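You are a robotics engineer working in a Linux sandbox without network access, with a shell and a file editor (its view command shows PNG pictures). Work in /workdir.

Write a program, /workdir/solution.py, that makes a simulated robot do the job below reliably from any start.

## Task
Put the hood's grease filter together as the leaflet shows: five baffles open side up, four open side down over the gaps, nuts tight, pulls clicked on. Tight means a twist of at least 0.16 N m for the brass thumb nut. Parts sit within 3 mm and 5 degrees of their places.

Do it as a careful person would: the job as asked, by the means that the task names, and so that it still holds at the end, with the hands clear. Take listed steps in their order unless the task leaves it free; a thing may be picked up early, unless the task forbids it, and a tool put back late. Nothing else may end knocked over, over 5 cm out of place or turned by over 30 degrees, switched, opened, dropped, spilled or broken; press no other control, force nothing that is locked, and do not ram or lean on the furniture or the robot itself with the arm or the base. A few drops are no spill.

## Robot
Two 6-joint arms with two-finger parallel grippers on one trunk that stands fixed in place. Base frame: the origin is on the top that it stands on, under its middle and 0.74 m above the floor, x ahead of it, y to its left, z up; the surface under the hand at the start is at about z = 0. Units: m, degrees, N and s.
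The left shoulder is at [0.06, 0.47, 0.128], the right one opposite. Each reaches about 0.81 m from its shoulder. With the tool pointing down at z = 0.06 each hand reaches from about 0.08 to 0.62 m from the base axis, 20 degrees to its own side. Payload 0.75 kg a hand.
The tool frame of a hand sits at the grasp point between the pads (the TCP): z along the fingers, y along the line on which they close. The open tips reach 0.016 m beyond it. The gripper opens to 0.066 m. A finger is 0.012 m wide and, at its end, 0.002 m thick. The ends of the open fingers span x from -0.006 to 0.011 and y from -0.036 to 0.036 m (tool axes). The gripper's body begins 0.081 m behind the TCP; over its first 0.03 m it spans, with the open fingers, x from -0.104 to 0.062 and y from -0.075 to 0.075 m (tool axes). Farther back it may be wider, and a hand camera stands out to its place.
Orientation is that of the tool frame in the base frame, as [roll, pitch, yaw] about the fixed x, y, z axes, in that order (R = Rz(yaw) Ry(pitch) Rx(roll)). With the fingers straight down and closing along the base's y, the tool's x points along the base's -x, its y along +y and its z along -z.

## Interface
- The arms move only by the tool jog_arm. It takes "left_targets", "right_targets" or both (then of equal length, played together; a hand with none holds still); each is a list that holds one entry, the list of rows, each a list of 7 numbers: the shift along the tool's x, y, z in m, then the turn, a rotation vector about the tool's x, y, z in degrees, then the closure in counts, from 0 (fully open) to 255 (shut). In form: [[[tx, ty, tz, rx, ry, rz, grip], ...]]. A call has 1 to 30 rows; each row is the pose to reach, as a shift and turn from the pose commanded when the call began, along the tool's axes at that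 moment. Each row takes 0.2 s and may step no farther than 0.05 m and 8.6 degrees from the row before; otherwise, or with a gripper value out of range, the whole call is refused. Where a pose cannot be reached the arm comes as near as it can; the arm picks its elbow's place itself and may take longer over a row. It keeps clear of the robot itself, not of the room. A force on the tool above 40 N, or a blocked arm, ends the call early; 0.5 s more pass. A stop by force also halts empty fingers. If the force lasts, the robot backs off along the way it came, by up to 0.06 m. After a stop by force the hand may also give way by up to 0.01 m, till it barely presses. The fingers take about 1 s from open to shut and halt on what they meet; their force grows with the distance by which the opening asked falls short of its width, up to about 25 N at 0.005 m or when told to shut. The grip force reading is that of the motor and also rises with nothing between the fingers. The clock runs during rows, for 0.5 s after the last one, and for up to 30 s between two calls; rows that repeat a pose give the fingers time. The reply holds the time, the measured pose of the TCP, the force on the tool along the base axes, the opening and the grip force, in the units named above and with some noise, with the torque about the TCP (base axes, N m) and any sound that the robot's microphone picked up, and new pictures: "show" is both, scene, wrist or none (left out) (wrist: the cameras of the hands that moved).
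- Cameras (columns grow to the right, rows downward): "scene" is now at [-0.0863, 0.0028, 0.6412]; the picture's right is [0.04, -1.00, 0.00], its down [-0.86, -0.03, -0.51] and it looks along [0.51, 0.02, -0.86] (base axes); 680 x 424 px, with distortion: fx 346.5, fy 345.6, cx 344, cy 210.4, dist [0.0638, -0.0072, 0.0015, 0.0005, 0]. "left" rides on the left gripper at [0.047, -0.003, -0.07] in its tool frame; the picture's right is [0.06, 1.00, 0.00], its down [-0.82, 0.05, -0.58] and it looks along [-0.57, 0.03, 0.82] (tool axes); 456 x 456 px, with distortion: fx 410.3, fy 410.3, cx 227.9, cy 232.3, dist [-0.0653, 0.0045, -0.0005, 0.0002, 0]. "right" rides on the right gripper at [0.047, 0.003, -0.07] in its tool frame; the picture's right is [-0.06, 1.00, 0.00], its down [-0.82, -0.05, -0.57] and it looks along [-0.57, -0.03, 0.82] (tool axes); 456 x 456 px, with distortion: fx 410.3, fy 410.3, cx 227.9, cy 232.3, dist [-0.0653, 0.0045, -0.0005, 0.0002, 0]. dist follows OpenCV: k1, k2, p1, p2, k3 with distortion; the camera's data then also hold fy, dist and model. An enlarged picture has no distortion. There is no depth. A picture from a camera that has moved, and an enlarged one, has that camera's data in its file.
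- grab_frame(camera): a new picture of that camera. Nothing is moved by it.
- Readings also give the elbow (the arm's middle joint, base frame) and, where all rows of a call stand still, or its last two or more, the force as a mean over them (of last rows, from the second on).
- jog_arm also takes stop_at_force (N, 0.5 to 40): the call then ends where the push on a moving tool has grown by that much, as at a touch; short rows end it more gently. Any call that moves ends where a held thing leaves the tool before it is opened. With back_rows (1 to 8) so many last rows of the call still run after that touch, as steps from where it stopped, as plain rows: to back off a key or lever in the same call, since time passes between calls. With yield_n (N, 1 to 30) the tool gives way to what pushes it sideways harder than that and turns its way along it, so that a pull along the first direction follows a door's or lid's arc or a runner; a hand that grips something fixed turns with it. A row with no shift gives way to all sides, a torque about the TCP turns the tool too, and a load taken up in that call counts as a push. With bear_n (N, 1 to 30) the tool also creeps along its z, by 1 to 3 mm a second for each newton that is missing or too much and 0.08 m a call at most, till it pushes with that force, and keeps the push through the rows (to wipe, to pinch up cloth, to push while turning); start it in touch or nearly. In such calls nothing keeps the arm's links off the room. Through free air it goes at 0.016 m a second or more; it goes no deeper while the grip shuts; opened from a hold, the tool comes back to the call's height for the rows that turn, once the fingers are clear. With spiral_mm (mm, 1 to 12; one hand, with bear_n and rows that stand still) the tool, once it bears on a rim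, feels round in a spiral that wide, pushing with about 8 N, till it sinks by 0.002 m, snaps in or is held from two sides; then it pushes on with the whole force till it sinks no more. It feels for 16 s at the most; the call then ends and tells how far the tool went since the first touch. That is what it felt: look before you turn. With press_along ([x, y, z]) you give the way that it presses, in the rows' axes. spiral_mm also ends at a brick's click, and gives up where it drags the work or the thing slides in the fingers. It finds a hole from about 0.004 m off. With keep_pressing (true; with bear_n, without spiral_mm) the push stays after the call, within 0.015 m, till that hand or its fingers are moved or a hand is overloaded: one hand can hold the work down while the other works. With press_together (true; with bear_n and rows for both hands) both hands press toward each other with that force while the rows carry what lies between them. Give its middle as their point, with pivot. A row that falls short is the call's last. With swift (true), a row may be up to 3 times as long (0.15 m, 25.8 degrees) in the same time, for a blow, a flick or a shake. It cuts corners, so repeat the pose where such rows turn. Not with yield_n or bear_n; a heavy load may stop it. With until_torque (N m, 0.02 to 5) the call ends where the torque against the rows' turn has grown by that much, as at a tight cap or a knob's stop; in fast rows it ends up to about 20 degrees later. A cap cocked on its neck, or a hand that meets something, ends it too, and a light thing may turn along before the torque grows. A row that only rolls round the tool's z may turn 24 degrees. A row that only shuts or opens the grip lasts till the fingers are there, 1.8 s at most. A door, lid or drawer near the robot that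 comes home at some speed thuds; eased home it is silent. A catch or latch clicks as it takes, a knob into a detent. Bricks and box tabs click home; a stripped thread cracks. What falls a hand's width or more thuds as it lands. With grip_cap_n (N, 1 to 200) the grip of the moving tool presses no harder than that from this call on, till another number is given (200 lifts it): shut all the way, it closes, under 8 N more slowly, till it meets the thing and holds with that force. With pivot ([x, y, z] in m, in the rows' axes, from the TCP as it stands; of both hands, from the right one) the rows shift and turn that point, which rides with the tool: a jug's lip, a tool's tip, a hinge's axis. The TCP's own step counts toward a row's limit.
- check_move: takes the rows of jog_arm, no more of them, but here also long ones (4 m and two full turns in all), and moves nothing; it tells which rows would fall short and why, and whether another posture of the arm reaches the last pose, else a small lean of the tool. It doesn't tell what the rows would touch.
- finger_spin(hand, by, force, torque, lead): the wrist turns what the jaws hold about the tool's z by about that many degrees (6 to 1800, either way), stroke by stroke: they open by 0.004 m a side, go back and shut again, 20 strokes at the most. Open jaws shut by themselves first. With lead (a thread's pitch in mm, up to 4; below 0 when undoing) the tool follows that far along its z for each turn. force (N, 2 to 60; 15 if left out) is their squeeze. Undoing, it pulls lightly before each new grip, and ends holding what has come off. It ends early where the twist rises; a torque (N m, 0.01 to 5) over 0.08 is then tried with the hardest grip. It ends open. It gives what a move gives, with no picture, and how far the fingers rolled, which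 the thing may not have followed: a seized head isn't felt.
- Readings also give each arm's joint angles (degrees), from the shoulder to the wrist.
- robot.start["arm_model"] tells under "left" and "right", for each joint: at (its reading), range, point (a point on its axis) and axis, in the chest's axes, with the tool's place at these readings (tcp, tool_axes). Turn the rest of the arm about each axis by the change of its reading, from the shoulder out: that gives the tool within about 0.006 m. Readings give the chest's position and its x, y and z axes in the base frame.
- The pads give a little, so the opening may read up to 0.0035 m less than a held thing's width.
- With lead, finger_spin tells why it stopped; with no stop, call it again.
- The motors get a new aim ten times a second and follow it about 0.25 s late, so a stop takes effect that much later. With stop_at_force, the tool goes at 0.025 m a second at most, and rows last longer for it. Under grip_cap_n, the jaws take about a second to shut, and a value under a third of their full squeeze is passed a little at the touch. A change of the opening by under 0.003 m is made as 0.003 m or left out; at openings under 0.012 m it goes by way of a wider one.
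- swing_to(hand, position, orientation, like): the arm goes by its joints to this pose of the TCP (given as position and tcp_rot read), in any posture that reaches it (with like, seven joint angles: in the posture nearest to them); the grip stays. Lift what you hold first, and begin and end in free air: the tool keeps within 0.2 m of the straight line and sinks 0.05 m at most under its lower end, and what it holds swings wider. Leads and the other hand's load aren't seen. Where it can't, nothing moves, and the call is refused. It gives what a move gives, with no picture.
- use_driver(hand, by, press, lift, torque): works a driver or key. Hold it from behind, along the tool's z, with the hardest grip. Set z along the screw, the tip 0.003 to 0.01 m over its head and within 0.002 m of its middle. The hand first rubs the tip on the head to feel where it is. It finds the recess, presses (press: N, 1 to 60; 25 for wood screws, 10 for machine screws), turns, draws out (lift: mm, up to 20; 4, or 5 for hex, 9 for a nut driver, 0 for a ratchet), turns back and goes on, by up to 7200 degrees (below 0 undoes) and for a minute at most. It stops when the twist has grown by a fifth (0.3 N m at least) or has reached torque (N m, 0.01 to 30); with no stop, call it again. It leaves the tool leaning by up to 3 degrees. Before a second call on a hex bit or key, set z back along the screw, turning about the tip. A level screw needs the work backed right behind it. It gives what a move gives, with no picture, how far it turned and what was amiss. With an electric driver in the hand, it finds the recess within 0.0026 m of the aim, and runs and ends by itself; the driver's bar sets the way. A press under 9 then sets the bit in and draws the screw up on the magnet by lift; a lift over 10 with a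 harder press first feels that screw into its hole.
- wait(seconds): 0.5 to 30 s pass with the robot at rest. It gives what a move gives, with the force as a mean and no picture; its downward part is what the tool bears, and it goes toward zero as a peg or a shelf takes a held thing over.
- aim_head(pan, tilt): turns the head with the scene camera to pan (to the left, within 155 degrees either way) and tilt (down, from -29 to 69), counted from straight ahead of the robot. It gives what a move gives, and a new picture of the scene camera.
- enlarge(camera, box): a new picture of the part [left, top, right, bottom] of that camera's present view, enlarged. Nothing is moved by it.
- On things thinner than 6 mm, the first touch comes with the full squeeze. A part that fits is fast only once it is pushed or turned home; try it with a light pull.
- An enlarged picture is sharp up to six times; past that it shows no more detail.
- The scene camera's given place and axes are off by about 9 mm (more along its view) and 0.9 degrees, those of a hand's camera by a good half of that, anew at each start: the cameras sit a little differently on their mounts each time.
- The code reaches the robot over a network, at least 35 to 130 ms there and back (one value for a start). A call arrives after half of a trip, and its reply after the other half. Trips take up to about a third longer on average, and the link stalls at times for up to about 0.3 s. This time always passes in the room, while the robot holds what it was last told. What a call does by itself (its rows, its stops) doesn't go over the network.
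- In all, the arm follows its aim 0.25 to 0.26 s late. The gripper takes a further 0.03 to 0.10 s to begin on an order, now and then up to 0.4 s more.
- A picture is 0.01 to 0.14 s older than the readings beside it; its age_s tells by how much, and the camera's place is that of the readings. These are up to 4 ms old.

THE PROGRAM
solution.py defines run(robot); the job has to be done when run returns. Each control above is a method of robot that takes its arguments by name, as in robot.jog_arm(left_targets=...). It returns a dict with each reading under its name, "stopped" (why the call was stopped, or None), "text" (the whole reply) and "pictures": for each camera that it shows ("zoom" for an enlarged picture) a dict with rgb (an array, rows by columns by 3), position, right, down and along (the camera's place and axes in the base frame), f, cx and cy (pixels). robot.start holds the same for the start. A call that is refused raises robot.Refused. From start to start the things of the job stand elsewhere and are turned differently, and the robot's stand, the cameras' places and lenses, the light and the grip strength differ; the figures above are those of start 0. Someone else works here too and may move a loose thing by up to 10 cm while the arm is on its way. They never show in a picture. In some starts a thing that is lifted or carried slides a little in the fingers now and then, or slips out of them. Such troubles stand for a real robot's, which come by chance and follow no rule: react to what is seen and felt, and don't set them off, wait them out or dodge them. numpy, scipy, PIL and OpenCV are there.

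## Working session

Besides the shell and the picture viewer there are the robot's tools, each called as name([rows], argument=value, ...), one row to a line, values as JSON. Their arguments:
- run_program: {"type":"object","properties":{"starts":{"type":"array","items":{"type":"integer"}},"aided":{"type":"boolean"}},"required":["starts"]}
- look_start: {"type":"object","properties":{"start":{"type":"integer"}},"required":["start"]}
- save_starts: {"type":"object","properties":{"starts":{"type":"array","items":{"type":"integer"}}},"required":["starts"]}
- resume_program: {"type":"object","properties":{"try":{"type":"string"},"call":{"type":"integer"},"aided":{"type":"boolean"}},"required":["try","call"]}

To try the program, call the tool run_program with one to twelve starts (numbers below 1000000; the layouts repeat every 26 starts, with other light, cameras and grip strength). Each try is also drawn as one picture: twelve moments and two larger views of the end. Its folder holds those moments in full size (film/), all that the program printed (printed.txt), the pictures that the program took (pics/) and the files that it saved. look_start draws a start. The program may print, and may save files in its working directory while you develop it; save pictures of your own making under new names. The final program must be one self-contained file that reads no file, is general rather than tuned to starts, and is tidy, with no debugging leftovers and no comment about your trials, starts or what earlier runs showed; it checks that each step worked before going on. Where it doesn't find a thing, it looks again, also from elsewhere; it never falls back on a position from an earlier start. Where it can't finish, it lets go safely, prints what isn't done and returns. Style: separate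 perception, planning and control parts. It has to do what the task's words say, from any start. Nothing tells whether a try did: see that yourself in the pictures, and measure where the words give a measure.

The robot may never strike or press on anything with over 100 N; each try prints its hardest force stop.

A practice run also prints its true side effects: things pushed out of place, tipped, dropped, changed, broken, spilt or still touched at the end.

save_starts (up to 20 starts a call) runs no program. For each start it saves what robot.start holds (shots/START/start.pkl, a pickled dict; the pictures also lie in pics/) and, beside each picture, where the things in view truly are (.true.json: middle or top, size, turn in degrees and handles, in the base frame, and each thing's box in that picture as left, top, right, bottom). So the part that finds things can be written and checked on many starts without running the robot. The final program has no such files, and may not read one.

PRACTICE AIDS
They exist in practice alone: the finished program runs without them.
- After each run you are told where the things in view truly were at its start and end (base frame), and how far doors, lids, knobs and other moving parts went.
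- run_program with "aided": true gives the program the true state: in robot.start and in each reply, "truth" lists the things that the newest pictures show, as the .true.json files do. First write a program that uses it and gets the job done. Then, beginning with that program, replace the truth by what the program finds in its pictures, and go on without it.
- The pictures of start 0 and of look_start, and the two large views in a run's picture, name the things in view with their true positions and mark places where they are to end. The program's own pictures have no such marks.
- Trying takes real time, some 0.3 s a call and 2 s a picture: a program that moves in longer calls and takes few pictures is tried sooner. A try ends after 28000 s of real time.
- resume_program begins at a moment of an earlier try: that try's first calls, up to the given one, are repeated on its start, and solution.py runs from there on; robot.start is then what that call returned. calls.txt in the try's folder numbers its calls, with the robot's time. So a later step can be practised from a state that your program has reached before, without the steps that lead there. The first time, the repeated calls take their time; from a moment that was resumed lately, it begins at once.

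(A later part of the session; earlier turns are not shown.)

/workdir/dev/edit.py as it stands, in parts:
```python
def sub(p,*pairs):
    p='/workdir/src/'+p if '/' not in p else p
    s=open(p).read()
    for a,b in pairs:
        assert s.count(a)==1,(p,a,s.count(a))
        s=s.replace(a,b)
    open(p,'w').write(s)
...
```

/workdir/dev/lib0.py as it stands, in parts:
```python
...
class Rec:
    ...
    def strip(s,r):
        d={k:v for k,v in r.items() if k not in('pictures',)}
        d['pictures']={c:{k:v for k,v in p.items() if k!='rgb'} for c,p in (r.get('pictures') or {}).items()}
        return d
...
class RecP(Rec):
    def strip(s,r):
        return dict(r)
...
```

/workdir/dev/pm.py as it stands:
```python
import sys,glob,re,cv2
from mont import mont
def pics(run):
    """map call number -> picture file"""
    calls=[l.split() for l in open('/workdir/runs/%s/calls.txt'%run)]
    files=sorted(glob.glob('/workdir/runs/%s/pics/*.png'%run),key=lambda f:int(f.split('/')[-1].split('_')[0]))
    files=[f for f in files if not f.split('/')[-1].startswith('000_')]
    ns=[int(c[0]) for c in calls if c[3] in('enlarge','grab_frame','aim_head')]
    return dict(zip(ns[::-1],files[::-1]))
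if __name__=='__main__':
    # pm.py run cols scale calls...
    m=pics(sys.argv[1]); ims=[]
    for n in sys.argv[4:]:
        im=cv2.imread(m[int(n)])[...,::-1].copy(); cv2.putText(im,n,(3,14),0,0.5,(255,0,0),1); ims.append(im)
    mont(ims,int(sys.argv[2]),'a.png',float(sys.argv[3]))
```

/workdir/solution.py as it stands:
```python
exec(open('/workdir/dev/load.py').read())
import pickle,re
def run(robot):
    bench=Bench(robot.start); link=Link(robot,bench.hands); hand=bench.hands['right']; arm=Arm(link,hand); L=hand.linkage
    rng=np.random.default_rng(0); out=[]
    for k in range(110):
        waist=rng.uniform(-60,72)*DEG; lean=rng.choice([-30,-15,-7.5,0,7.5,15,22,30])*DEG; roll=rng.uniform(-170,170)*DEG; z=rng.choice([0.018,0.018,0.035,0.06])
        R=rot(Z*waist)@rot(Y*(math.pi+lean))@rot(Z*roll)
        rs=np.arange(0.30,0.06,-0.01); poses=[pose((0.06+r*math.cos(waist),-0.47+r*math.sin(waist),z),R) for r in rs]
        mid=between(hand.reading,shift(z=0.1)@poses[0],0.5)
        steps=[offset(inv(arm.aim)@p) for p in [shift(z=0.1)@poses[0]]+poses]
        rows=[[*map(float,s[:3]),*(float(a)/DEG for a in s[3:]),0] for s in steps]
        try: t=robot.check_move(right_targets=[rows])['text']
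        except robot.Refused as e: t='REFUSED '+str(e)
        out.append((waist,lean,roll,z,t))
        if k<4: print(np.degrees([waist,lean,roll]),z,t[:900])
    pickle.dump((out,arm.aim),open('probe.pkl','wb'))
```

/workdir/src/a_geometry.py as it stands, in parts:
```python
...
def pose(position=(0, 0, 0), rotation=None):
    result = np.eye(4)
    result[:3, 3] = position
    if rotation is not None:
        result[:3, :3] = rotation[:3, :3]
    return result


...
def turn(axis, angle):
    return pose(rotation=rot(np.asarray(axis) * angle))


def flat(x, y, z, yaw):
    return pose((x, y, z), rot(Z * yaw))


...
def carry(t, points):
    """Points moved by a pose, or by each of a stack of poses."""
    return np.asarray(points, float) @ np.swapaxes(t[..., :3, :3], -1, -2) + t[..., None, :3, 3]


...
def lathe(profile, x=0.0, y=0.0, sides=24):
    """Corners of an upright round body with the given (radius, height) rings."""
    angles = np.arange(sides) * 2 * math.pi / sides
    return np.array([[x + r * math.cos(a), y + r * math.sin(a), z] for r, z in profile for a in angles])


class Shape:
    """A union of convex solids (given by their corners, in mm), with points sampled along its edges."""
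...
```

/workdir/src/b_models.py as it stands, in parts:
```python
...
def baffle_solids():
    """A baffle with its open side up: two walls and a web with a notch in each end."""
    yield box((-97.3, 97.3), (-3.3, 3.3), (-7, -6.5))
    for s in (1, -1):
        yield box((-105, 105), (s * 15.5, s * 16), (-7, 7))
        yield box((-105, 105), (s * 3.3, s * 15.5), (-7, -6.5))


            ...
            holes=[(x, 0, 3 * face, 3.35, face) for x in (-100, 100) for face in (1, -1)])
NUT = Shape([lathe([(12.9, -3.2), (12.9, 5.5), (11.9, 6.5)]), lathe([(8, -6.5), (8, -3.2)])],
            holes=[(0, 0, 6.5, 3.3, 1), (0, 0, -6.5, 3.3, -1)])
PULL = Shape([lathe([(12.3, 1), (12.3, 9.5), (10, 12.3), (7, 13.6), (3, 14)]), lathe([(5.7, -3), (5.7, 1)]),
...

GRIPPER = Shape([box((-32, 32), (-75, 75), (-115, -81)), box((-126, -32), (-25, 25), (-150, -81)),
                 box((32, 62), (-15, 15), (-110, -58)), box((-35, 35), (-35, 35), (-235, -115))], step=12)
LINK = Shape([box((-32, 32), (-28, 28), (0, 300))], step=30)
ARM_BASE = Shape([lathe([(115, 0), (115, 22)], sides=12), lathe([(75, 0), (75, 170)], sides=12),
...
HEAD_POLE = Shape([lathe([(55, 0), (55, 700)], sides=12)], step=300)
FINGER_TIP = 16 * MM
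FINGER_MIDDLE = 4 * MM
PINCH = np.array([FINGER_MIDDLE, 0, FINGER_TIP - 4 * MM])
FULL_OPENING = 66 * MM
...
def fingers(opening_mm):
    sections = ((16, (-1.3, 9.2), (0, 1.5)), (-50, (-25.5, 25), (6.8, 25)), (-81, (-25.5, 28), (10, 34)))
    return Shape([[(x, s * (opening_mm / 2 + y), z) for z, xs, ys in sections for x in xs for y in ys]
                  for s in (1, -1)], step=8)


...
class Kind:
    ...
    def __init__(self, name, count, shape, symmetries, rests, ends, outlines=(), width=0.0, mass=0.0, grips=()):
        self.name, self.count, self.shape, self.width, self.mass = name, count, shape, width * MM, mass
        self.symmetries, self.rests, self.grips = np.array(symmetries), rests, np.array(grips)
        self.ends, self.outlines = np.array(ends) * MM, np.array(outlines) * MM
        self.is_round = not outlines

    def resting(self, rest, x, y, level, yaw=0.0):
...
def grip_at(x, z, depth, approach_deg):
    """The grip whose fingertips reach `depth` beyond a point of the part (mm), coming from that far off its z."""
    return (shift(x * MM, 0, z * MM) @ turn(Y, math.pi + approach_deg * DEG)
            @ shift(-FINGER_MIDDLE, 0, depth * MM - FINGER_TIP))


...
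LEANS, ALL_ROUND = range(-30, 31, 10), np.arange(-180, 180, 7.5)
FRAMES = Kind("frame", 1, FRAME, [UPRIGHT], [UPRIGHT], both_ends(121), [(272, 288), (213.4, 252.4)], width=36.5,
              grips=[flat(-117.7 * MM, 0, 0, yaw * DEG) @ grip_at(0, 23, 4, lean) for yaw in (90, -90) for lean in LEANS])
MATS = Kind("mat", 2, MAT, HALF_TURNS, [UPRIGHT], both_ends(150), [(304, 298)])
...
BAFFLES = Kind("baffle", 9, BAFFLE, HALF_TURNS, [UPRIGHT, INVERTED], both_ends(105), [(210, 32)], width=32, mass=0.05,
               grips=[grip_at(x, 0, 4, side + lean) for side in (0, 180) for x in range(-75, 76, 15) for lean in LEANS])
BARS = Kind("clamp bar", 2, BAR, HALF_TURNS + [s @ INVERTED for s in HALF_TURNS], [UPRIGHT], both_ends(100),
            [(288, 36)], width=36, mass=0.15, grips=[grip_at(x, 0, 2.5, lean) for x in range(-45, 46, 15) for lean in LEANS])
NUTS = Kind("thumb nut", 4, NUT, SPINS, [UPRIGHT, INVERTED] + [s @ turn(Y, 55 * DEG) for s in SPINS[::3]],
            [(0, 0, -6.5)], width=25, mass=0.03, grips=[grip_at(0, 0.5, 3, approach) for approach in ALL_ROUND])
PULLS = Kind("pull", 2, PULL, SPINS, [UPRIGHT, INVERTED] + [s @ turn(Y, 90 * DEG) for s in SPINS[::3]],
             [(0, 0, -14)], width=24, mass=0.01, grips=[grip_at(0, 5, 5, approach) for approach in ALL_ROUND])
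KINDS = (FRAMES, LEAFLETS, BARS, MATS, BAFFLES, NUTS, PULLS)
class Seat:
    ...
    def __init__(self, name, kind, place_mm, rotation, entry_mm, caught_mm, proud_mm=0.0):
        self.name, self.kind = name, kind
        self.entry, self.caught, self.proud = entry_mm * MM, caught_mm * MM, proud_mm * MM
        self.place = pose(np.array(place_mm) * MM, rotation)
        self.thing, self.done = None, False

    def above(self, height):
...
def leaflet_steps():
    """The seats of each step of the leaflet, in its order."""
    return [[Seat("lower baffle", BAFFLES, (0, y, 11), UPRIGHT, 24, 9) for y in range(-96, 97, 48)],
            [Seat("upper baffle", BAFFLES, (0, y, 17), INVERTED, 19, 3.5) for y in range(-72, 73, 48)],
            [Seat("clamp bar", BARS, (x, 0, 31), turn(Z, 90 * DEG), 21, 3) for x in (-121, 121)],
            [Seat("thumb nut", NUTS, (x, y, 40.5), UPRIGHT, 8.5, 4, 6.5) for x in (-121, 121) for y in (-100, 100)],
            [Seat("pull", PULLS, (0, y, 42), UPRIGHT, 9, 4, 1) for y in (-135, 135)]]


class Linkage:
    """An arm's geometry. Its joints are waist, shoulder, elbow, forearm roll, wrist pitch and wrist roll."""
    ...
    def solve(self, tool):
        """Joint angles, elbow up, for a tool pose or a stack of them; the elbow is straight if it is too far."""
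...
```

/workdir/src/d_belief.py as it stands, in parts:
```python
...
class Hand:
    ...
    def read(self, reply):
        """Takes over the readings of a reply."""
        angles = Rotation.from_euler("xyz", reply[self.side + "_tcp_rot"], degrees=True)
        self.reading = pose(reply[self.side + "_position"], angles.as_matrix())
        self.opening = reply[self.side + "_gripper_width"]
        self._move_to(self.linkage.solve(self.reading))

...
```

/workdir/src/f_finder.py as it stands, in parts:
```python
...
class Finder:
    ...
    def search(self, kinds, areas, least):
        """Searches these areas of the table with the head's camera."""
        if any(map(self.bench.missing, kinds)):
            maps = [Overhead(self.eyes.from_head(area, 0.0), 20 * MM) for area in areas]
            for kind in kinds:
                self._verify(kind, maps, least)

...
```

```bash
cd /workdir; cat src/j_job.py dev/helpers.py dev/load.py dev/edit.py dev/replay.py
```

```text
# ======================================================================================
# The job
# ======================================================================================

class Job:
    """Works through the leaflet's steps, one move at a time, and plans anew after each."""

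    MOST_SETBACKS, MOST_MOVES = 10, 24
    PARTS = (BARS, MATS, BAFFLES, NUTS, PULLS)

    def __init__(self, robot):
        self.bench = Bench(robot.start)
        link = Link(robot, self.bench.hands)
        self.eyes = Eyes(link, self.bench)
        self.finder, self.planner = Finder(self.eyes), Planner(self.bench)
        self.skills = Skills(link, self.bench, self.eyes, self.finder, self.planner)
        self.steps = leaflet_steps()
        self.prepared, self.drawn = 0, False
        self.thing = self.seat = None
        self.searched_for = set()

    def open_seats(self):
        """The seats that are not done, step by step."""
        steps = [[seat for seat in step if not seat.done] for step in self.steps]
        return [step for step in steps if step]

    def work(self):
        """Goes on until all is done, or until one seat has taken too many tries."""
        preparations = [self.find_frame, *(functools.partial(self.calibrate, side) for side in SIDES), self.survey,
                        self.draw_frame]
        setbacks = moves = 0
        while self.open_seats() and setbacks <= self.MOST_SETBACKS and moves <= self.MOST_MOVES:
            left = sum(map(len, self.open_seats())) - self.prepared
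            try:
                if self.prepared < len(preparations):
                    preparations[self.prepared]()
                    self.prepared += 1
                else:
                    self.advance()
            except Setback as setback:
                print(f"Trying again: {setback}.")
                setbacks += 1
                self.recover()
            moves += 1
            if sum(map(len, self.open_seats())) - self.prepared < left:
                setbacks = moves = 0

    def finish(self):
        """Puts down what is still held, takes the hands away and tells what isn't done."""
        for side in SIDES:
            for _ in range(3):
                try:
                    if self.bench.held(side):
                        self.skills.set_down(side, self.bench.held(side), self.planner.spot(side, self.bench.held(side)))
                    self.skills.park(side)
                    break
                except Setback:
                    self.recover()
        undone = [seat.name for step in self.open_seats() for seat in step]
        print("Not done: " + ", ".join(undone) + "." if undone else "The grease filter is put together.")

    # --- getting ready

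    def find_frame(self):
        for side in SIDES:
            self.skills.park(side)
        for areas in ([box((0.15, 0.55), (-0.33, 0.33), (0,))], Finder.TILES):
            self.finder.search([FRAMES], areas, 0.65)
        if not self.bench.frame.found:
            raise Setback("the frame doesn't show")
        self.finder.find_leaflet()

    def calibrate(self, side):
        """Looks at the frame from several postures, which shows how the arm and its camera truly stand."""
        arm = self.skills.arms[side]
        outward, seen = arm.hand.linkage.outward, 0
        for opening, (x, y), distance, yaw, lean in ((66, (0, 0.05), 0.34, 0, 10), (50, (0.02, 0.02), 0.26, -40, 5),
                                                     (None, (0.06, 0.08), 0.22, 35, -5), (None, (-0.06, 0.06), 0.22, -80, 15),
                                                     (None, (0.03, 0.1), 0.2, 0, -10)):
            point = carry(self.bench.frame.pose(), [(x, y * outward, 0.02)])[0]
            arm.ask_opening(opening * MM if opening else FULL_OPENING)
            self.skills.go_to(side, self.planner.viewpoint(side, point, distance, [yaw * outward * DEG], lean * DEG))
            view = self.eyes.from_hand(side)
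            if opening:
                self.eyes.see_fingers(view, side)
            seen += self.eyes.see(view, self.bench.frame, 0.6)
        if seen < 3:
            raise Setback(f"the {side} hand's camera doesn't show the frame")

    def survey(self):
        for side in SIDES:
            self.skills.park(side)
        self.finder.search(self.PARTS, Finder.TILES, 0.7)
        self.bench.fixtures += [(BAR_RESTS, bar.pose()) for bar in self.bench.loose(BARS)]

    def draw_frame(self):
        plan = self.planner.frame_pull()
        if plan and not self.drawn:
            self.drawn = True
            self.skills.draw_frame(*plan)

    # --- the work

    def advance(self):
        """Makes the next move: fastens a part that lies on its seat, goes on with a held one, or picks one up."""
        seats, *later = self.open_seats()
        laid = next((seat for seat in seats if seat.thing), None)
        side = next((side for side in SIDES if self.bench.held(side)), None)
        if laid:
            self.thing = laid.thing
            (self.skills.screw if laid.kind is NUTS else self.skills.press)(laid)
        elif side:
            self.carry_on(side, self.bench.held(side), self.seat)
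        else:
            self.look_for(seats[0].kind)
            self.seat, self.thing, side, tool, place = self.planner.next_pick(seats, sum(later, []))
            self.skills.pick(side, self.thing, tool, place)

    def carry_on(self, side, thing, seat):
        move, plan = self.planner.next_move(side, thing, seat)
        if move == "pass":
            self.skills.pass_on(side, thing, *plan)
        elif move == "set down":
            self.skills.set_down(side, thing, plan)
        elif self.skills.lay_in(side, thing, seat, plan):
            seat.done = not seat.proud

    def look_for(self, kind):
        """Searches for the missing parts of a kind: where they were, all over, and then with the hands' cameras."""
        missing = self.bench.missing(kind)
        if not missing or (self.bench.loose(kind) and self.searched_for.issuperset(missing)):
            return
        for side in SIDES:
            self.skills.park(side)
        last_seen = [thing.pose()[:3, 3] * [1, 1, 0] for thing in missing if thing.pose()[0, 3]]
        self.finder.search([kind], [point + box((-0.22, 0.22), (-0.24, 0.24), (0,)) for point in last_seen], 0.68)
        self.finder.search([kind], Finder.TILES, 0.68)
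        for x, y in ((0.13, 0.63), (0.4, 0.6), (0.6, 0.35), (0.35, 0.33), (0.1, 0.2), (0.32, 0.05)):
            for side in SIDES[::-1]:
                if self.bench.missing(kind):
                    point = np.array([x, y * self.bench.hands[side].linkage.outward, 0])
                    self.skills.go_to(side, self.planner.viewpoint(side, point, 0.34, np.arange(8) * 45 * DEG, 15 * DEG))
                    self.finder.search_view([kind], self.eyes.from_hand(side), 0.62)
        if self.bench.missing(kind):
            for side in SIDES:
                self.skills.park(side)
            self.finder.search([kind], Finder.TILES, 0.55)
        self.searched_for = set(self.bench.missing(kind))
        if not self.bench.loose(kind):
            raise Setback(f"no {kind.name} is to be seen")

    def recover(self):
        """Brings both hands into free air after a setback, and notes a part that has left the fingers."""
        if self.thing:
            self.thing.setbacks += 1
        for side in sorted(SIDES, key=lambda side: self.bench.held(side) is not None):
            try:
                self.skills.get_clear(side)
            except Setback as setback:
                print(f"While getting clear, {setback}.")


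def run(robot):
    job = Job(robot)
    job.work()
    job.finish()
import glob,os,sys,time,pickle,traceback
from mont import mont
np.set_printoptions(suppress=True,linewidth=200,precision=2)
def mmd(g): return np.r_[g[:3]*1000,g[3:]/DEG].round(1)
def P(T): return '(%.0f %.0f %.1f yaw %.1f tilt %.1f)'%(*T[:3,3]*1000,heading(T)/DEG,math.acos(np.clip(T[2,2],-1,1))/DEG)
def draw(fit,k=1,im=None):
    if im is None: im=cv2.resize(fit.view.rgb,None,fx=k,fy=k,interpolation=cv2.INTER_CUBIC)
    if len(fit.chosen) and hasattr(fit,'found') and len(fit.found)==len(fit.chosen):
        for u,v,f in zip(fit.pixels(fit.unknowns,-0.0003),fit.pixels(fit.unknowns,0.0003),fit.found):
            cv2.line(im,tuple((((u+.5)*k-.5)*16).astype(int)),tuple((((v+.5)*k-.5)*16).astype(int)),(0,255,0) if f>.5 else (255,0,0),1,cv2.LINE_AA,4)
    return im
def save(name,im): cv2.imwrite(name,np.ascontiguousarray(im[...,::-1]))
NAMES={id(k.shape):k.name.split()[-1] for k in KINDS}
class Dbg:
    n=0; t0=time.time(); calls=0; time=0; file=None; view=None; im=None; name=None; row=0; robot=None; fits=[]; stop=None; truth=[]; truth_at=-1; moves=0; frame=None
class Halt(BaseException): pass
def log(*a):
    if Dbg.file is None: Dbg.file=open('log.txt','a')
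    print('[%d %.0fs]'%(Dbg.calls,Dbg.time),*a,file=Dbg.file,flush=True)
SHARED={k:v for k,v in globals().items() if isinstance(v,(Shape,Kind))}
class _P(pickle.Pickler):
    def persistent_id(self,o):
        if isinstance(o,(Shape,Kind)):
            for k,v in SHARED.items():
                if v is o: return k
        if o is Dbg.robot and o is not None: return 'robot'
        if isinstance(o,np.ndarray) and o.shape==(8000,4,4): return 'meet'
class _U(pickle.Unpickler):
    def persistent_load(self,k):
        if k=='meet': return Planner(type('B',(),{'hands':0})).meeting_poses
        return Dbg.robot if k=='robot' else SHARED[k]
def checkpoint(job):
    os.makedirs('ck',exist_ok=True)
    w=job.eyes.wide; keep=(w.rgb,w.log,w._maps); w.rgb=w.log=None; w._maps={}
    l=job.eyes.link; r=l.reply; l.reply={k:v for k,v in r.items() if k!='pictures'}
    with open('ck/%04d.pkl'%Dbg.calls,'wb') as f: _P(f).dump(job)
    w.rgb,w.log,w._maps=keep; l.reply=r
def restore(run,call):
    with open('/workdir/runs/%s/ck/%04d.pkl'%(run,call),'rb') as f: state=_U(f).load()
    Dbg.calls=call
    return state
def wrap_method(cls,name,before=None,after=None):
    f0=getattr(cls,name)
    def f(self,*a,**k):
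        if before: before(self,*a,**k)
        t=time.time(); r=f0(self,*a,**k)
        if after: after(self,r,time.time()-t,*a,**k)
        return r
    f.__name__=name; setattr(cls,name,f)
def F(arm): return np.array(arm.link.reply[arm.side+'_force']).round(0)
def instrument(robot,pics=True):
    Dbg.robot=robot
    os.makedirs('fits',exist_ok=True)
    def fitted(self,f,dt,view,camera,body,shape,blockers):
        f.name=body.kind.name.split()[-1] if hasattr(body,'kind') else 'fingers'; f.ch=mmd(offset(inv(f.place(np.zeros(6)))@f.place(f.unknowns)))
        f.im=draw(f) if pics else None
        if Dbg.view is not view: Dbg.view,Dbg.im,Dbg.name,Dbg.row=view,view.rgb.copy(),'fits/%04d%s.jpg'%(Dbg.calls,'H' if view.size[0]>460 else ''),0
        Dbg.fits.append(f)
    wrap_method(Belief,'fit',after=fitted)
    def show(f,tag):
        log('   ',tag,'H' if f.view.size[0]>460 else 'w',f.name,'%.2f ext %.0f u %.1f'%(f.support,f.extent,norm(f.unknowns)),f.ch,'of',' '.join('%.2f/%.0f'%(g.support,g.merit) for g in Dbg.fits),'(#%d)'%[g is f for g in Dbg.fits].index(True)); Dbg.fits=[]
        if pics:
            m=(f.im!=f.view.rgb).any(2); Dbg.im[m]=f.im[m]; Dbg.row+=1
            cv2.putText(Dbg.im,'c%d %s %s %.2f'%(Dbg.calls,tag,f.name,f.support),(4,14+13*Dbg.row),0,0.4,(255,255,0),1); cv2.imwrite(Dbg.name,Dbg.im[...,::-1],[cv2.IMWRITE_JPEG_QUALITY,90])
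    wrap_method(Belief,'accept',before=lambda self,f:show(f,'ok'))
    def flush(*a,**k):
        if Dbg.fits: show(max(Dbg.fits,key=lambda f:f.merit),'NO')
    for c,n in ((Eyes,'see'),(Eyes,'see_fingers'),(Finder,'confirm'),(Finder,'_verify')): wrap_method(c,n,after=flush)
    wrap_method(Finder,'_best',before=lambda self,v,t,places,*a:(flush(),log('  try',t.kind.name,P(places[0]))))
    c0=Link.call
    def call(self,name,**kw):
        flush()
        try: r=c0(self,name,**kw)
        except Exception as e:
            log('REFUSED',name,e); raise
        Dbg.calls+=1; Dbg.time=r.get('time',Dbg.time)
        if r.get('truth') and name in('enlarge','grab_frame'):
            tr=r['truth']; tr=tr['things'] if isinstance(tr,dict) else tr
            if Dbg.truth_at!=Dbg.moves: Dbg.truth=[]
            Dbg.truth=Dbg.truth+tr; Dbg.truth_at=Dbg.moves
        if name in('jog_arm','swing_to'): Dbg.moves+=1
        if r.get('stopped'): log('STOPPED',name,r['stopped'])
        extra=[l for l in r['text'].split('\n') if not l.startswith(('time','left_','right_','chest','head pan','left joints','right joints'))]
        if extra and name not in('enlarge','grab_frame','check_move','aim_head','swing_to'): log('TEXT',name,extra)
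        return r
    Link.call=call
    def versus(self,r,dt,side,thing,*a):
        if Dbg.truth_at!=Dbg.moves: return
        key=thing.kind.name.split()[-1]; p=thing.pose()[:3,3]*1000
        c=[t for t in Dbg.truth if key in t['name']]
        Dbg.frame=next((t for t in Dbg.truth if 'frame' in t['name']),Dbg.frame)
        if not c or not Dbg.frame: return
        t=min(c,key=lambda t:norm(np.array(t['centre'])*1000-p))
        fe=self.frame.pose()[:3,3]*1000-np.array(Dbg.frame['centre'])*[1000,1000,0]
        z=carry(thing.pose(),thing.shape.corners)[:,2]*1000
        log('  TRUTH',key,'err',(p-np.array(t['centre'])*1000-fe).round(1),'frame err',fe.round(1),'foot/top err',(np.array([z.min(),z.max()])-np.array(t['foot_top_z'])*1000).round(1),'true rel',((np.array(t['centre'])-Dbg.frame['centre'])*1000+[0,0,25]).round(),'yaw',t['yaw'],Dbg.frame['yaw'],'tilt',t['tilt'])
    wrap_method(Skills,'watch',after=versus); wrap_method(Skills,'sits',after=versus)
    def world(self,*a,**k):
        for t in self.bench.things: log('  thing',t.kind.name,P(t.pose()) if t.found else 'MISSING')
    wrap_method(Job,'survey',after=world)
    def step(self):
        checkpoint(self); log('CK real %.0f cpu %.0f'%(time.time()-Dbg.t0,time.process_time()),'open',[len(s) for s in self.open_seats()])
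        if Dbg.stop and Dbg.stop(self): raise Halt
    for n in ('advance','survey','draw_frame'): wrap_method(Job,n,before=step)
    wrap_method(Job,'calibrate',after=lambda self,r,dt,s:log('calibrated',s,self.bench.belief.mean[self.bench.hands[s].zeros]/DEG,'cam',mmd(self.bench.belief.mean[self.bench.hands[s].camera.block]),'head',mmd(self.bench.belief.mean[self.eyes.head.block])))
    wrap_method(Job,'recover',before=lambda self:(log('SETBACK',sys.exc_info()[1]),setattr(Dbg,'n',Dbg.n+1)))
    wrap_method(Planner,'next_pick',after=lambda self,r,dt,*a:log('PICK',r[0].name,(r[0].place[:2,3]*1000),r[2],P(r[4]),'grip',mmd(offset(inv(r[4])@r[3]@turn(Y,math.pi))),'%.1fs'%dt))
    wrap_method(Planner,'next_move',after=lambda self,r,dt,s,t,seat:log('MOVE',r[0],s,P(r[1][0] if r[0]=='pass' else r[1]),'held',mmd(offset(inv(t.local())@turn(Y,math.pi))),*(['then',mmd(offset(r[1][2]@turn(Y,math.pi)))] if r[0]=='pass' else []),'%.1fs'%dt))
    wrap_method(Planner,'frame_pull',after=lambda self,r,dt:log('PULL FRAME',r and (r[0],r[2])))
    wrap_method(Planner,'upright_hand',after=lambda self,r,dt,*a:log('UPRIGHT',r[0],np.degrees(r[1])))
    wrap_method(Thing,'misfit',after=lambda self,r,dt,T:log('  misfit %.1f %.1f'%(r[0]*1000,r[1]*1000),mmd(gap(T,self.pose()))))
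    wrap_method(Arm,'learn_sag',before=lambda self:log('  dq',self.side[0],(self.hand.joints-self.goal)/DEG,'bias',self.bias/DEG))
    wrap_method(Arm,'open_to',after=lambda self,r,dt,w:log('  open',self.side[0],'%.0f -> %.1f'%(w*1000,self.hand.opening*1000),F(self),mmd(gap(self.intended(),self.hand.pose()))))
    wrap_method(Arm,'slide',after=lambda self,r,dt,*a,**k:log('  slid',self.side[0],'%.0f'%(self.hand.pose()[2,3]*1000),mmd(gap(a[-1],self.hand.pose())),F(self)))
    wrap_method(Arm,'roll',after=lambda self,r,dt,a,**k:a>0 and log('  roll %.0f'%(self.goal[5]/DEG),'twist %.2f'%self.twist(),'STOP'*r))
    wrap_method(Skills,'_tighten',after=lambda self,r,dt,*a:log('  tightened %.2f'%r,'friction %.2f'%a[2]))
def dev_run(robot,resume=None,stop=None):
    instrument(robot); Dbg.stop=stop
    try:
        job=restore(*resume) if resume else Job(robot)
        job.work(); job.finish(); log('END real %.0f'%(time.time()-Dbg.t0),[len(s) for s in job.open_seats()])
    except Halt: log('HALT')
    except Exception:
        log('CRASH',traceback.format_exc()); raise
DOWN=rot(Y*math.pi)
def down(x,y,z,yaw=0,lean=0): return pose((x,y,z),rot(Z*yaw*DEG)@rot(-Y*lean*DEG)@DOWN)
"""exec this to get the src modules plus debugging helpers (they live in module 'sol', so that states can be pickled)"""
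import glob,os,sys,types
sys.path.insert(0,'/workdir/dev')
sol=sys.modules['sol']=types.ModuleType('sol')
for _f in sorted(glob.glob('/workdir/src/[a-z]_*.py'))+['/workdir/dev/helpers.py']: exec(compile(open(_f).read(),_f,'exec'),sol.__dict__)
globals().update({k:v for k,v in sol.__dict__.items() if not k.startswith('__') and k!='run'})
def sub(p,*pairs):
    p='/workdir/src/'+p if '/' not in p else p
    s=open(p).read()
    for a,b in pairs:
        assert s.count(a)==1,(p,a,s.count(a))
        s=s.replace(a,b)
    open(p,'w').write(s)
def cut(p,a,b,new):
    p='/workdir/src/'+p if '/' not in p else p
    s=open(p).read(); assert s.count(a)==1,(a,s.count(a)); i=s.index(a); j=s.index(b,i) if b else len(s); open(p,'w').write(s[:i]+new+s[j:])
"""offline replay of stored pictures against checkpoints"""
import json,re,os,glob
from pm import pics as _pics
def picture(run,call,_c={}):
    if run not in _c: _c[run]=_pics(run)
    f=_c[run][call]; d=json.load(open(f[:-4]+'.json')); d['rgb']=cv2.imread(f)[...,::-1]
    d['name']=f[:-4].split('_')[-1]
    return d
def view_of(job,run,call):
    d=picture(run,call); v=View(d)
    if d['name'] in SIDES:
        h=job.bench.hands[d['name']]; h._move_to(h.linkage.solve(v.reported@inv(h.camera.nominal))); v.camera=h.camera; v.side=d['name']
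    else:
        job.eyes.head.nominal=v.reported; v.camera=job.eyes.head; v.side=None
    return v
def cks(run): return sorted(int(f[-8:-4]) for f in glob.glob('/workdir/runs/%s/ck/*.pkl'%run))
def loglines(run):
    out=[]
    for l in open('/workdir/runs/%s/log.txt'%run):
        m=re.match(r'\[(\d+) \d+s\] (.*)',l)
        if m: out.append((int(m.group(1)),re.sub(' +',' ',m.group(2).strip())))
    return out
def nums(s): return np.array([float(x) for x in re.findall(r'-?\d+\.?\d*',s)])
```

```bash
cd /workdir; cat dev/t7.py dev/t8.py dev/t9.py; cat runs/028_start28/solution.py; cat dev/summ.py dev/ctx.sh; df -h /workdir | tail -1; du -sh runs
```

```text
exec(open('/workdir/dev/load.py').read()); exec(open('/workdir/dev/replay.py').read())
import sys
def baffle(t,w,a=0.35,half=16,top=7):
    S=[box((-97.3, 97.3), (-3.3, 3.3), (-7, -7+w))]
    for s in (1,-1):
        S+= [np.vstack([box((-105, 105), (s*(half-t), s*half), (-7,)),box((-105, 105), (s*(half-t+a), s*(half-a)), (top,))]), box((-105, 105), (s*3.3, s*(half-t)), (-7, -7+w))]
    return Shape(S)
models={k:baffle(*eval(k)) for k in sys.argv[1:]}
res={}
for run in ['025_start%d'%s for s in (0,27,28,30,35,36,37,38)]:
    L=loglines(run); done=0
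    for c in cks(run):
        here=[t for n,t in L if n==c]
        if not any(t.startswith('MOVE seat') for t in here): continue
        job=restore(run,c); side=next(s for s in SIDES if job.bench.held(s)); th=job.bench.held(side)
        if th.kind is not BAFFLES: continue
        tr=[(n,t) for n,t in L if n>c and t.startswith('TRUTH baffle')][:2]
        if len(tr)<2: continue
        e=nums(tr[1][1]); 
        if abs(e[0])>8: continue
        true=e[8:11]; n1,n2=tr[0][0],tr[1][0]
        calls=[n for n in range(n2-3,n2+1) if n in _pics(run) and n>n1]
        job.skills.see_frame(view_of(job,run,n1))
        for n in calls: job.skills.see_frame(view_of(job,run,n))
        B=job.bench.belief; m0,c0=B.mean.copy(),B.covariance.copy()
        for k,shape in models.items():
            for n in (calls[0],calls[-1]):
                view_of(job,run,calls[0]); v=view_of(job,run,n); B.mean,B.covariance=m0.copy(),c0.copy()
                th.shape=shape; th.loosen(spread((6,0.3,4),(0.5,3,0.5))); f=job.eyes.fit(v,th); B.accept(f)
                err=(th.pose()[:3,3]-job.bench.frame.pose()[:3,3])*1000-true
                ahead=np.sign(-job.bench.hands[side].pose()[0,0])
                res.setdefault((k,'up' if th.pose()[2,2]>0 else 'down','w' if v.side else 'H'),[]).append([err[0]*(ahead if v.side else 1),err[1],err[2],f.support,int(run[9:])])
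                if abs(err[0])>2.2 and k==sys.argv[1]: print(run,n,'w' if v.side else 'H','up' if th.pose()[2,2]>0 else 'down',err.round(1),'%.2f'%f.support); save('/tmp/e_%s_%d.png'%(run[9:],n),draw(f))
for k in sorted(res):
    a=np.array(res[k]); a=a[np.abs(a[:,0])<10]
    print(k,len(a),'/',len(res[k]),'median',np.median(a[:,:4],axis=0).round(2),'std',a[:,:3].std(0).round(2),'by run',[round(float(np.median(a[a[:,4]==r,0])),1) for r in np.unique(a[:,4])])
exec(open('/workdir/dev/load.py').read()); exec(open('/workdir/dev/replay.py').read())
import sys
def nut(R,r,ch,low,hole,boss=8):
    return Shape([lathe([(R, low), (R, 6.5-ch), (r, 6.5)] if ch else [(R,low),(R,6.5)]), lathe([(boss, -6.5), (boss, low)])], holes=[(0, 0, 6.5, hole, 1), (0, 0, -6.5, hole, -1)])
models={k:nut(*eval(k)) for k in sys.argv[1:]}
res={}
for run in ['025_start%d'%s for s in (0,28,35,37,38)]:
    L=loglines(run); P_=_pics(run)
    for c in cks(run):
        here=[t for n,t in L if n==c]
        job=restore(run,c); B=job.bench.belief; cases=[]
        pick=[t for t in here if t.startswith('PICK thumb')]
        tr=[t for t in here if t.startswith('TRUTH nut')]
        if pick:
            xy=nums(pick[0])[2:4]/1000; th=min(job.bench.loose(NUTS),key=lambda t:norm(t.pose()[:2,3]-xy))
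            if th.pose()[2,3]>0.01: continue
            calls=[n for n in range(c+1,c+8) if n in P_ and 'zoom' not in P_[n] and 'scene' not in P_[n]][:2]
            cases=[(n,th,6.5,tag) for n,tag in zip(calls,('hover','close'))]
        elif any(t.startswith('ok H nut') for t in here) and not any(job.bench.held(s) for s in SIDES):
            on=[t for t in job.bench.things if t.kind is NUTS and t.parent is job.bench.frame]
            if not on: continue
            th=max(on,key=lambda t:(t.pose()[2,3].round(3),job.thing is t))
            cases=[(n,th,th.local()[2,3]*1000,'stud '+('H' if n==c else 'w')) for n in (c-1,c) if n in P_]
        m0,c0=B.mean.copy(),B.covariance.copy()
        for k,shape in models.items():
            for n,th,z,tag in cases:
                B.mean,B.covariance=m0.copy(),c0.copy(); v=view_of(job,run,n)
                th.shape=shape; th.loosen(spread((3,3,3),2)); f=job.eyes.fit(v,th); B.accept(f)
                if f.support>0.5: res.setdefault((k,tag),[]).append([th.local()[2,3]*1000-z,f.support])
for k in models:
    print(k,' | '.join('%s n%d dz %.1f±%.1f s %.2f min %.2f'%(tag,len(a),np.median(a[:,0]),a[:,0].std(),a[:,1].mean(),a[:,1].min()) for (kk,tag),a in ((q,np.array(res[q])) for q in sorted(res)) if kk==k))
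exec(open('/workdir/dev/load.py').read())
import pickle,re
out,aim=pickle.load(open('/workdir/runs/029_start35/probe.pkl','rb')); L=Linkage([0.06,-0.47,0.128]); rows=[]
for waist,lean,roll,z,t in out:
    m=re.search(r'\(row (\d+): ([^;]*); short by ([\d.]+)',t)
    if not m or m.group(1)=='1': continue
    r=0.30-0.01*(int(m.group(1))-2)+float(m.group(3))
    R=rot(Z*waist)@rot(Y*(math.pi+lean))@rot(Z*roll); T=pose((0.06+r*math.cos(waist),-0.47+r*math.sin(waist),z),R); q=L.solve(T)
    pts=carry(T,hand_probes(66)); rel=pts-[0.06,-0.47,0]; rad=np.hypot(rel[:,0],rel[:,1]); k=rad.argmin()
    rows.append((lean/DEG,roll/DEG,z*1000,waist/DEG,r*1000,*(q[[1,2,4]]/DEG),rad[k]*1000,rel[k,2]*1000,m.group(2)[:30]))
for r in sorted(rows): print('lean %5.1f roll %5.0f z %3.0f waist %4.0f r %4.0f | sh %4.0f el %4.0f wp %4.0f | nearest %4.0f at z %4.0f %s'%r)
exec(open('/workdir/dev/load.py').read())
def run(robot):
    instrument(robot)
    job=restore('025_start28',578); Dbg.calls=587
    s=job.skills; link=s.link; link.reply=robot.start
    for h in job.bench.hands.values(): h.read(robot.start)
    job.eyes.wide=View(link.call('grab_frame',camera='scene')['pictures']['scene']); job.eyes.head.nominal=job.eyes.wide.reported
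    seat=[q for q in job.open_seats()[0] if q.thing][0]
    c=(s.frame.pose()@seat.place)[:3,3]
    arm=s.arms['right']; arm.lose_track(); arm.closure=255
    def rep(tag):
        r=link.reply; print(tag,'q',(arm.hand.joints/DEG).round(1),'tip',P(arm.hand.pose()),'w',r['right_gripper_width'],'F',np.round(r['right_force']),'T',r['right_ft_torque'])
    def look():
        job.eyes.from_head(c+box((-0.03,0.03),(-0.03,0.03),(-0.02,0.04)),0.0); job.eyes.from_hand('right')
    print(c*1000)
    rep('start'); look(); job.eyes.from_head(c+box((-0.14,0.14),(-0.14,0.14),(0,0.25)),0.0)
    link.call('wait',seconds=1); rep('wait')
    arm.open_to(0.036); rep('open'); look()
    for k in range(4):
        arm._jog([np.r_[0,0,-0.008,0,0,0]]); rep('up')
    look(); job.eyes.from_head(c+box((-0.14,0.14),(-0.14,0.14),(0,0.25)),0.0)
import json,pickle,glob
for s in range(26):
    d=pickle.load(open(f'shots/{s}/start.pkl','rb'))
    T={}
    for c in ['scene','left','right']:
        for t in json.load(open(f'shots/{s}/pics/000_{c}.true.json'))['things']:
            T[(t['name'],tuple(t['centre']))]=t
    print('==',s,'head',d['head pan, tilt'],'L',d['left_position'],d['left_tcp_rot'],'R',d['right_position'],d['right_tcp_rot'], d['pictures']['scene']['position'])
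    by={}
    for (n,c),t in T.items(): by.setdefault(n,[]).append((*c,t['yaw'],t['tilt']))
    for n,v in by.items():
        if n=='filter baffle': print('  ',n,len(v),[(a[0],a[1],int(a[3]),int(a[4])) for a in v])
        else: print('  ',n,v)
#!/bin/bash
# ctx.sh RUN from to [filter-out regex]
awk -v a=$2 -v b=$3 '{n=substr($1,2)+0} n>=a && n<=b' /workdir/runs/$1/log.txt | grep -v -E "${4:-xxxx}" | sed -E 's/ +/ /g; s/\[ /[/g; s/ \]/]/g; s/frame err \[[^]]*\] foot.top err \[[^]]*\] //' | cut -c1-${5:-150}
/dev/vda        252G  3.1G   79G   4% /
1.6G	runs
```

```bash
cd /workdir/dev; cat > t10.py <<'EOF'
exec(open('/workdir/dev/load.py').read())
import pickle,re
out,aim=pickle.load(open('/workdir/runs/029_start35/probe.pkl','rb')); L=Linkage([0.06,-0.47,0.128]); rows=[]
H=np.array([(x,y,-95) for x in (-25,25) for y in (-75,-37,0,37,75)]+[(4,y,18) for y in (-33,0,33)])*MM
for waist,lean,roll,z,t in out:
    m=re.search(r'\(row (\d+): ([^;]*); short by ([\d.]+)',t)
    if not m or m.group(1)=='1': continue
    r=0.30-0.01*(int(m.group(1))-2)+float(m.group(3))
    R=rot(Z*waist)@rot(Y*(math.pi+lean))@rot(Z*roll); T=pose((0.06+r*math.cos(waist),-0.47+r*math.sin(waist),z),R); q=L.solve(T)
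    pts=carry(T,H); rel=pts-[0.06,-0.47,0]; rad=np.hypot(rel[:,0],rel[:,1])
    rows.append((round(lean/DEG,1),round(z*1000),roll/DEG,r*1000,q[2]/DEG,rad[:10].min()*1000,rad[10:].min()*1000))
import itertools
for k,g in itertools.groupby(sorted(rows),lambda r:r[:2]):
    print(k,' '.join('%.0f:r%.0f/e%.0f/h%.0f'%r[2:6] for r in list(g)[::2]))
EOF
python3 t10.py | cut -c1-330; cd /workdir; python3 dev/summ.py | grep -E "==|nut|pull" | cut -c1-190 | grep -v "==" | python3 -c "
import sys,re,math
k=-1
for l in sys.stdin:
    for m in re.findall(r'\(([^)]*)\)',l):
        v=[float(x) for x in m.split(',')]
        for s in (1,-1):
            r=math.hypot(v[0]-0.06,v[1]-s*0.47)
            if r<0.215: print(l.split('[')[0].strip(),v,'r %.0f waist %.0f'%(r*1000,math.degrees(math.atan2(v[1]-s*0.47,v[0]-0.06))*s))
"
```

```text
(np.float64(-30.0), 18) -143:r257/e148/h160 88:r225/e153/h114
(np.float64(-30.0), 35) -113:r233/e150/h117 -72:r230/e151/h114
(np.float64(-30.0), 60) -155:r217/e150/h136 -121:r202/e152/h89 155:r214/e150/h133
(np.float64(-15.0), 18) -110:r215/e145/h114 -58:r206/e146/h109 124:r191/e149/h95 140:r183/e150/h102
(np.float64(-15.0), 35) -53:r184/e148/h91
(np.float64(-15.0), 60) -80:r187/e145/h87
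(np.float64(-7.5), 18) -36:r174/e147/h109 72:r204/e142/h113
(np.float64(-7.5), 35) -128:r185/e143/h102 -75:r189/e143/h98 110:r182/e144/h91
(np.float64(-7.5), 60) -123:r180/e141/h94 57:r175/e142/h89 102:r182/e141/h92 169:r151/e145/h112
(np.float64(0.0), 18) -160:r164/e144/h131 -24:r161/e145/h123
(np.float64(0.0), 35) 51:r172/e141/h102 97:r172/e141/h96
(np.float64(0.0), 60) -148:r148/e142/h100 -0:r130/e144/h105 94:r164/e139/h90
(np.float64(7.5), 18) -37:r166/e139/h123 69:r176/e137/h110 83:r172/e138/h109
(np.float64(7.5), 35) -61:r158/e139/h94
(np.float64(7.5), 60) -141:r152/e137/h107 84:r156/e137/h94
(np.float64(15.0), 18) -149:r145/e139/h122 -108:r152/e137/h100 14:r139/e140/h135 147:r154/e137/h128
(np.float64(15.0), 35) -61:r161/e134/h112 111:r169/e133/h117
(np.float64(15.0), 60) 148:r144/e135/h120
(np.float64(22.0), 18) -88:r156/e133/h123 30:r144/e135/h135 124:r144/e135/h111
(np.float64(22.0), 35) -65:r161/e131/h124 39:r135/e136/h117
(np.float64(22.0), 60) -150:r140/e132/h132 35:r144/e132/h130
(np.float64(30.0), 18) -170:r111/e137/h135 -122:r151/e129/h133 -37:r146/e130/h144 91:r156/e128/h140 166:r116/e136/h138
(np.float64(30.0), 35) -165:r112/e136/h133 157:r136/e131/h151
(np.float64(30.0), 60) -127:r152/e126/h137 22:r140/e129/h155
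black pull [0.071, -0.299, 0.014, -29.0, 0.0] r 171 waist -86
brass thumb nut [0.209, -0.563, 0.011, 142.0, 56.0] r 176 waist 32
brass thumb nut [0.134, -0.307, 0.007, -162.0, 0.0] r 179 waist -66
brass thumb nut [0.225, -0.437, 0.007, 141.0, 0.0] r 168 waist -11
brass thumb nut [0.225, -0.396, 0.016, 157.0, 0.0] r 181 waist -24
brass thumb nut [0.24, -0.57, 0.007, -103.0, 0.0] r 206 waist 29
brass thumb nut [0.169, -0.34, 0.007, -90.0, 0.0] r 170 waist -50
black pull [0.064, -0.308, 0.014, 31.0, 0.0] r 162 waist -89
brass thumb nut [0.258, -0.477, 0.007, -21.0, 0.0] r 198 waist 2
brass thumb nut [0.068, -0.316, 0.007, -50.0, 0.0] r 154 waist -87
black pull [0.195, -0.351, 0.012, 90.0, 90.0] r 180 waist -41
brass thumb nut [0.166, -0.347, 0.007, -5.0, 0.0] r 162 waist -49
black pull [0.266, -0.469, 0.014, -161.0, 180.0] r 206 waist -0
brass thumb nut [0.156, -0.368, 0.007, -98.0, 0.0] r 140 waist -47
brass thumb nut [0.201, -0.544, 0.007, -176.0, 0.0] r 159 waist 28
brass thumb nut [0.064, -0.292, 0.007, -1.0, 0.0] r 178 waist -89
brass thumb nut [0.209, -0.402, 0.011, 149.0, 55.0] r 164 waist -25
black pull [0.174, -0.419, 0.014, -137.0, 0.0] r 125 waist -24
black pull [0.218, -0.435, 0.014, -166.0, 0.0] r 162 waist -12
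brass thumb nut [0.046, -0.284, 0.007, 121.0, 0.0] r 187 waist -94
black pull [0.063, -0.341, 0.014, 148.0, 0.0] r 129 waist -89
black pull [0.212, -0.434, 0.014, 166.0, 180.0] r 156 waist -13
brass thumb nut [0.248, -0.449, 0.007, -87.0, 0.0] r 189 waist -6
brass thumb nut [0.261, -0.508, 0.007, 34.0, 0.0] r 205 waist 11
brass thumb nut [0.15, -0.613, 0.007, 31.0, 0.0] r 169 waist 58
brass thumb nut [0.182, -0.471, 0.007, 59.0, 0.0] r 122 waist 0
```

```bash
cd /workdir; cp -r src src_025; cd dev; cat > /tmp/e1.py <<'EOF'
from edit import *
sub('b_models.py',
('''    yield box((-97.3, 97.3), (-3.3, 3.3), (-7, -6.5))
    for s in (1, -1):
        yield box((-105, 105), (s * 15.5, s * 16), (-7, 7))
        yield box((-105, 105), (s * 3.3, s * 15.5), (-7, -6.5))
''','''    yield box((-97.3, 97.3), (-3.3, 3.3), (-7, -6))
    for s in (1, -1):
        yield box((-105, 105), (s * 15, s * 16), (-7, 7))
        yield box((-105, 105), (s * 3.3, s * 15), (-7, -6))
'''),
('''NUT = Shape([lathe([(12.9, -3.2), (12.9, 5.5), (11.9, 6.5)]), lathe([(8, -6.5), (8, -3.2)])],
            holes=[(0, 0, 6.5, 3.3, 1), (0, 0, -6.5, 3.3, -1)])''',
'''NUT = Shape([lathe([(12.7, -3.2), (12.7, 5.5), (11.75, 6.5)]), lathe([(8, -6.5), (8, -3.2)])],
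            holes=[(0, 0, 6.5, 3.2, 1), (0, 0, -6.5, 3.2, -1)])'''),
('''GRIPPER = Shape([box((-32, 32), (-75, 75), (-115, -81)), box((-126, -32), (-25, 25), (-150, -81)),
                 box((32, 62), (-15, 15), (-110, -58)), box((-35, 35), (-35, 35), (-235, -115))], step=12)
''','''HOUSING, CAMERA_MOUNT = box((-32, 32), (-75, 75), (-115, -81)), box((32, 62), (-15, 15), (-110, -58))
GRIPPER = Shape([HOUSING, CAMERA_MOUNT, box((-104, -32), (-25, 25), (-111, -81)),
                 box((-126, -32), (-25, 25), (-150, -111)), box((-35, 35), (-35, 35), (-235, -115))], step=12)
'''),
('FINGER_TIP = 16 * MM','FINGER_TIP = 18 * MM'),
('PINCH = np.array([FINGER_MIDDLE, 0, FINGER_TIP - 4 * MM])','PINCH = np.array([FINGER_MIDDLE, 0, FINGER_TIP - 6 * MM])'),
('sections = ((16, (-1.3, 9.2), (0, 1.5)),','sections = ((18, (-1.3, 9.2), (0, 1.5)),'),
('''        self.is_round = not outlines
''','''        self.is_round, self.is_long = not outlines, bool(outlines and mass)
'''),
('''              grips=[flat(-117.7 * MM, 0, 0, yaw * DEG) @ grip_at(0, 23, 4, lean) for yaw in (90, -90) for lean in LEANS])''',
'''              grips=[flat(-117.7 * MM, y * MM, 0, yaw * DEG) @ grip_at(0, 23, 6, lean)
                     for y in (-48, 0, 48) for yaw in (90, -90) for lean in LEANS])'''),
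('grip_at(x, 0, 4, side + lean)','grip_at(x, 0, 5, side + lean)'),
('grips=[grip_at(x, 0, 2.5, lean) for x in range(-45, 46, 15) for lean in LEANS])','grips=[grip_at(x, 0, 4.5, lean) for x in (-36, 0, 36) for lean in LEANS])'),
('grip_at(0, 0.5, 3, approach)','grip_at(0, 0.5, 5, approach)'),
('grip_at(0, 5, 5, approach)','grip_at(0, 5, 7, approach)'),
('turn(Z, 90 * DEG), 21, 3) for','turn(Z, 90 * DEG), 21, 4.5) for'),
('''        self.thing, self.done = None, False
''','''        self.thing, self.done, self.turns = None, False, 0.0
'''),
)
EOF
python3 /tmp/e1.py; cat > t10.py <<'EOF'
exec(open('/workdir/dev/load.py').read())
import pickle,re
out,aim=pickle.load(open('/workdir/runs/029_start35/probe.pkl','rb')); L=Linkage([0.06,-0.47,0.128]); rows=[]
H=np.vstack([HOUSING*MM,CAMERA_MOUNT*MM,fingers(66).corners])
for waist,lean,roll,z,t in out:
    m=re.search(r'\(row (\d+): ([^;]*); short by ([\d.]+)',t)
    if not m or m.group(1)=='1': continue
    r=0.30-0.01*(int(m.group(1))-2)+float(m.group(3))
    R=rot(Z*waist)@rot(Y*(math.pi+lean))@rot(Z*roll); T=pose((0.06+r*math.cos(waist),-0.47+r*math.sin(waist),z),R); q=L.solve(T)
    pts=carry(T,H); rel=pts-[0.06,-0.47,0]; rad=np.hypot(rel[:,0],rel[:,1]); k=rad.argmin()
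    rows.append((round(lean/DEG,1),round(z*1000),roll/DEG,rad[k]*1000,'H' if k<8 else 'C' if k<16 else 'F',rel[k,2]*1000))
import itertools
for k,g in itertools.groupby(sorted(rows),lambda r:r[:2]):
    print(k[0],k[1],' '.join('%.0f:%.0f%s%.0f'%r[2:6] for r in list(g)))
EOF
python3 t10.py | cut -c1-250
```

```text
Traceback (most recent call last):
  File "/tmp/e1.py", line 1, in <module>
    from edit import *
ModuleNotFoundError: No module named 'edit'
Traceback (most recent call last):
  File "/workdir/dev/t10.py", line 4, in <module>
    H=np.vstack([HOUSING*MM,CAMERA_MOUNT*MM,fingers(66).corners])
                 ^^^^^^^
NameError: name 'HOUSING' is not defined
```

```bash
cd /workdir/dev; PYTHONPATH=. python3 /tmp/e1.py; python3 t10.py | cut -c1-250
```

```text
-30.0 18 -143:144H82 -59:91H77 88:105H79 163:182H91
-30.0 35 -113:105H94 -103:108H94 -72:102H94 50:87H96
-30.0 60 -155:120H129 -140:82H123 -121:75H119 14:56C123 155:118H129
-15.0 18 -110:107H108 -91:113H110 -58:99H108 78:100H108 124:85H108 125:102H108 140:91H110 158:169H114
-15.0 35 -53:80H126 146:94H128
-15.0 60 -80:82H150
-7.5 18 -36:99H123 42:99H122 72:109H121 164:133H125
-7.5 35 -128:94H139 -104:97H139 -75:95H138 72:87H138 110:86H138
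-7.5 60 -123:86H164 -5:52C161 57:82H164 102:87H164 102:89H164 164:103H167 169:113H168
0.0 18 -160:124H133 -24:100C128 -24:99C128 93:104H133
0.0 35 51:96H150 86:95H150 97:96H150
0.0 60 -148:93H175 -147:85H175 -0:70C170 43:95H175 94:91H175 98:93H175
7.5 18 -37:114H108 -17:84C84 69:106H109 78:102H109 83:107H109
7.5 35 -61:88H126
7.5 60 -141:99H150 -93:103H150 84:93H150 133:100H150
15.0 18 -149:112H113 -124:111H117 -108:95H117 9:79C90 14:92C91 18:93C90 147:118H114
15.0 35 -61:104H134 98:107H134 111:111H134
15.0 60 148:110H156
22.0 18 -88:117F14 -37:110F12 30:110C95 112:114H124 124:101H123 169:118F4
22.0 35 -65:116H141 18:102C113 39:104F29
22.0 60 -150:118F125 -46:118H164 35:113C136
30.0 18 -170:101F6 -139:118F14 -122:117F17 -114:116F18 -37:115F16 58:112F20 91:117F20 123:116F17 166:104F7
30.0 35 -165:99F24 15:100C117 157:119F27 168:114F23
30.0 60 -127:120F59 21:116C142 22:115C142
```

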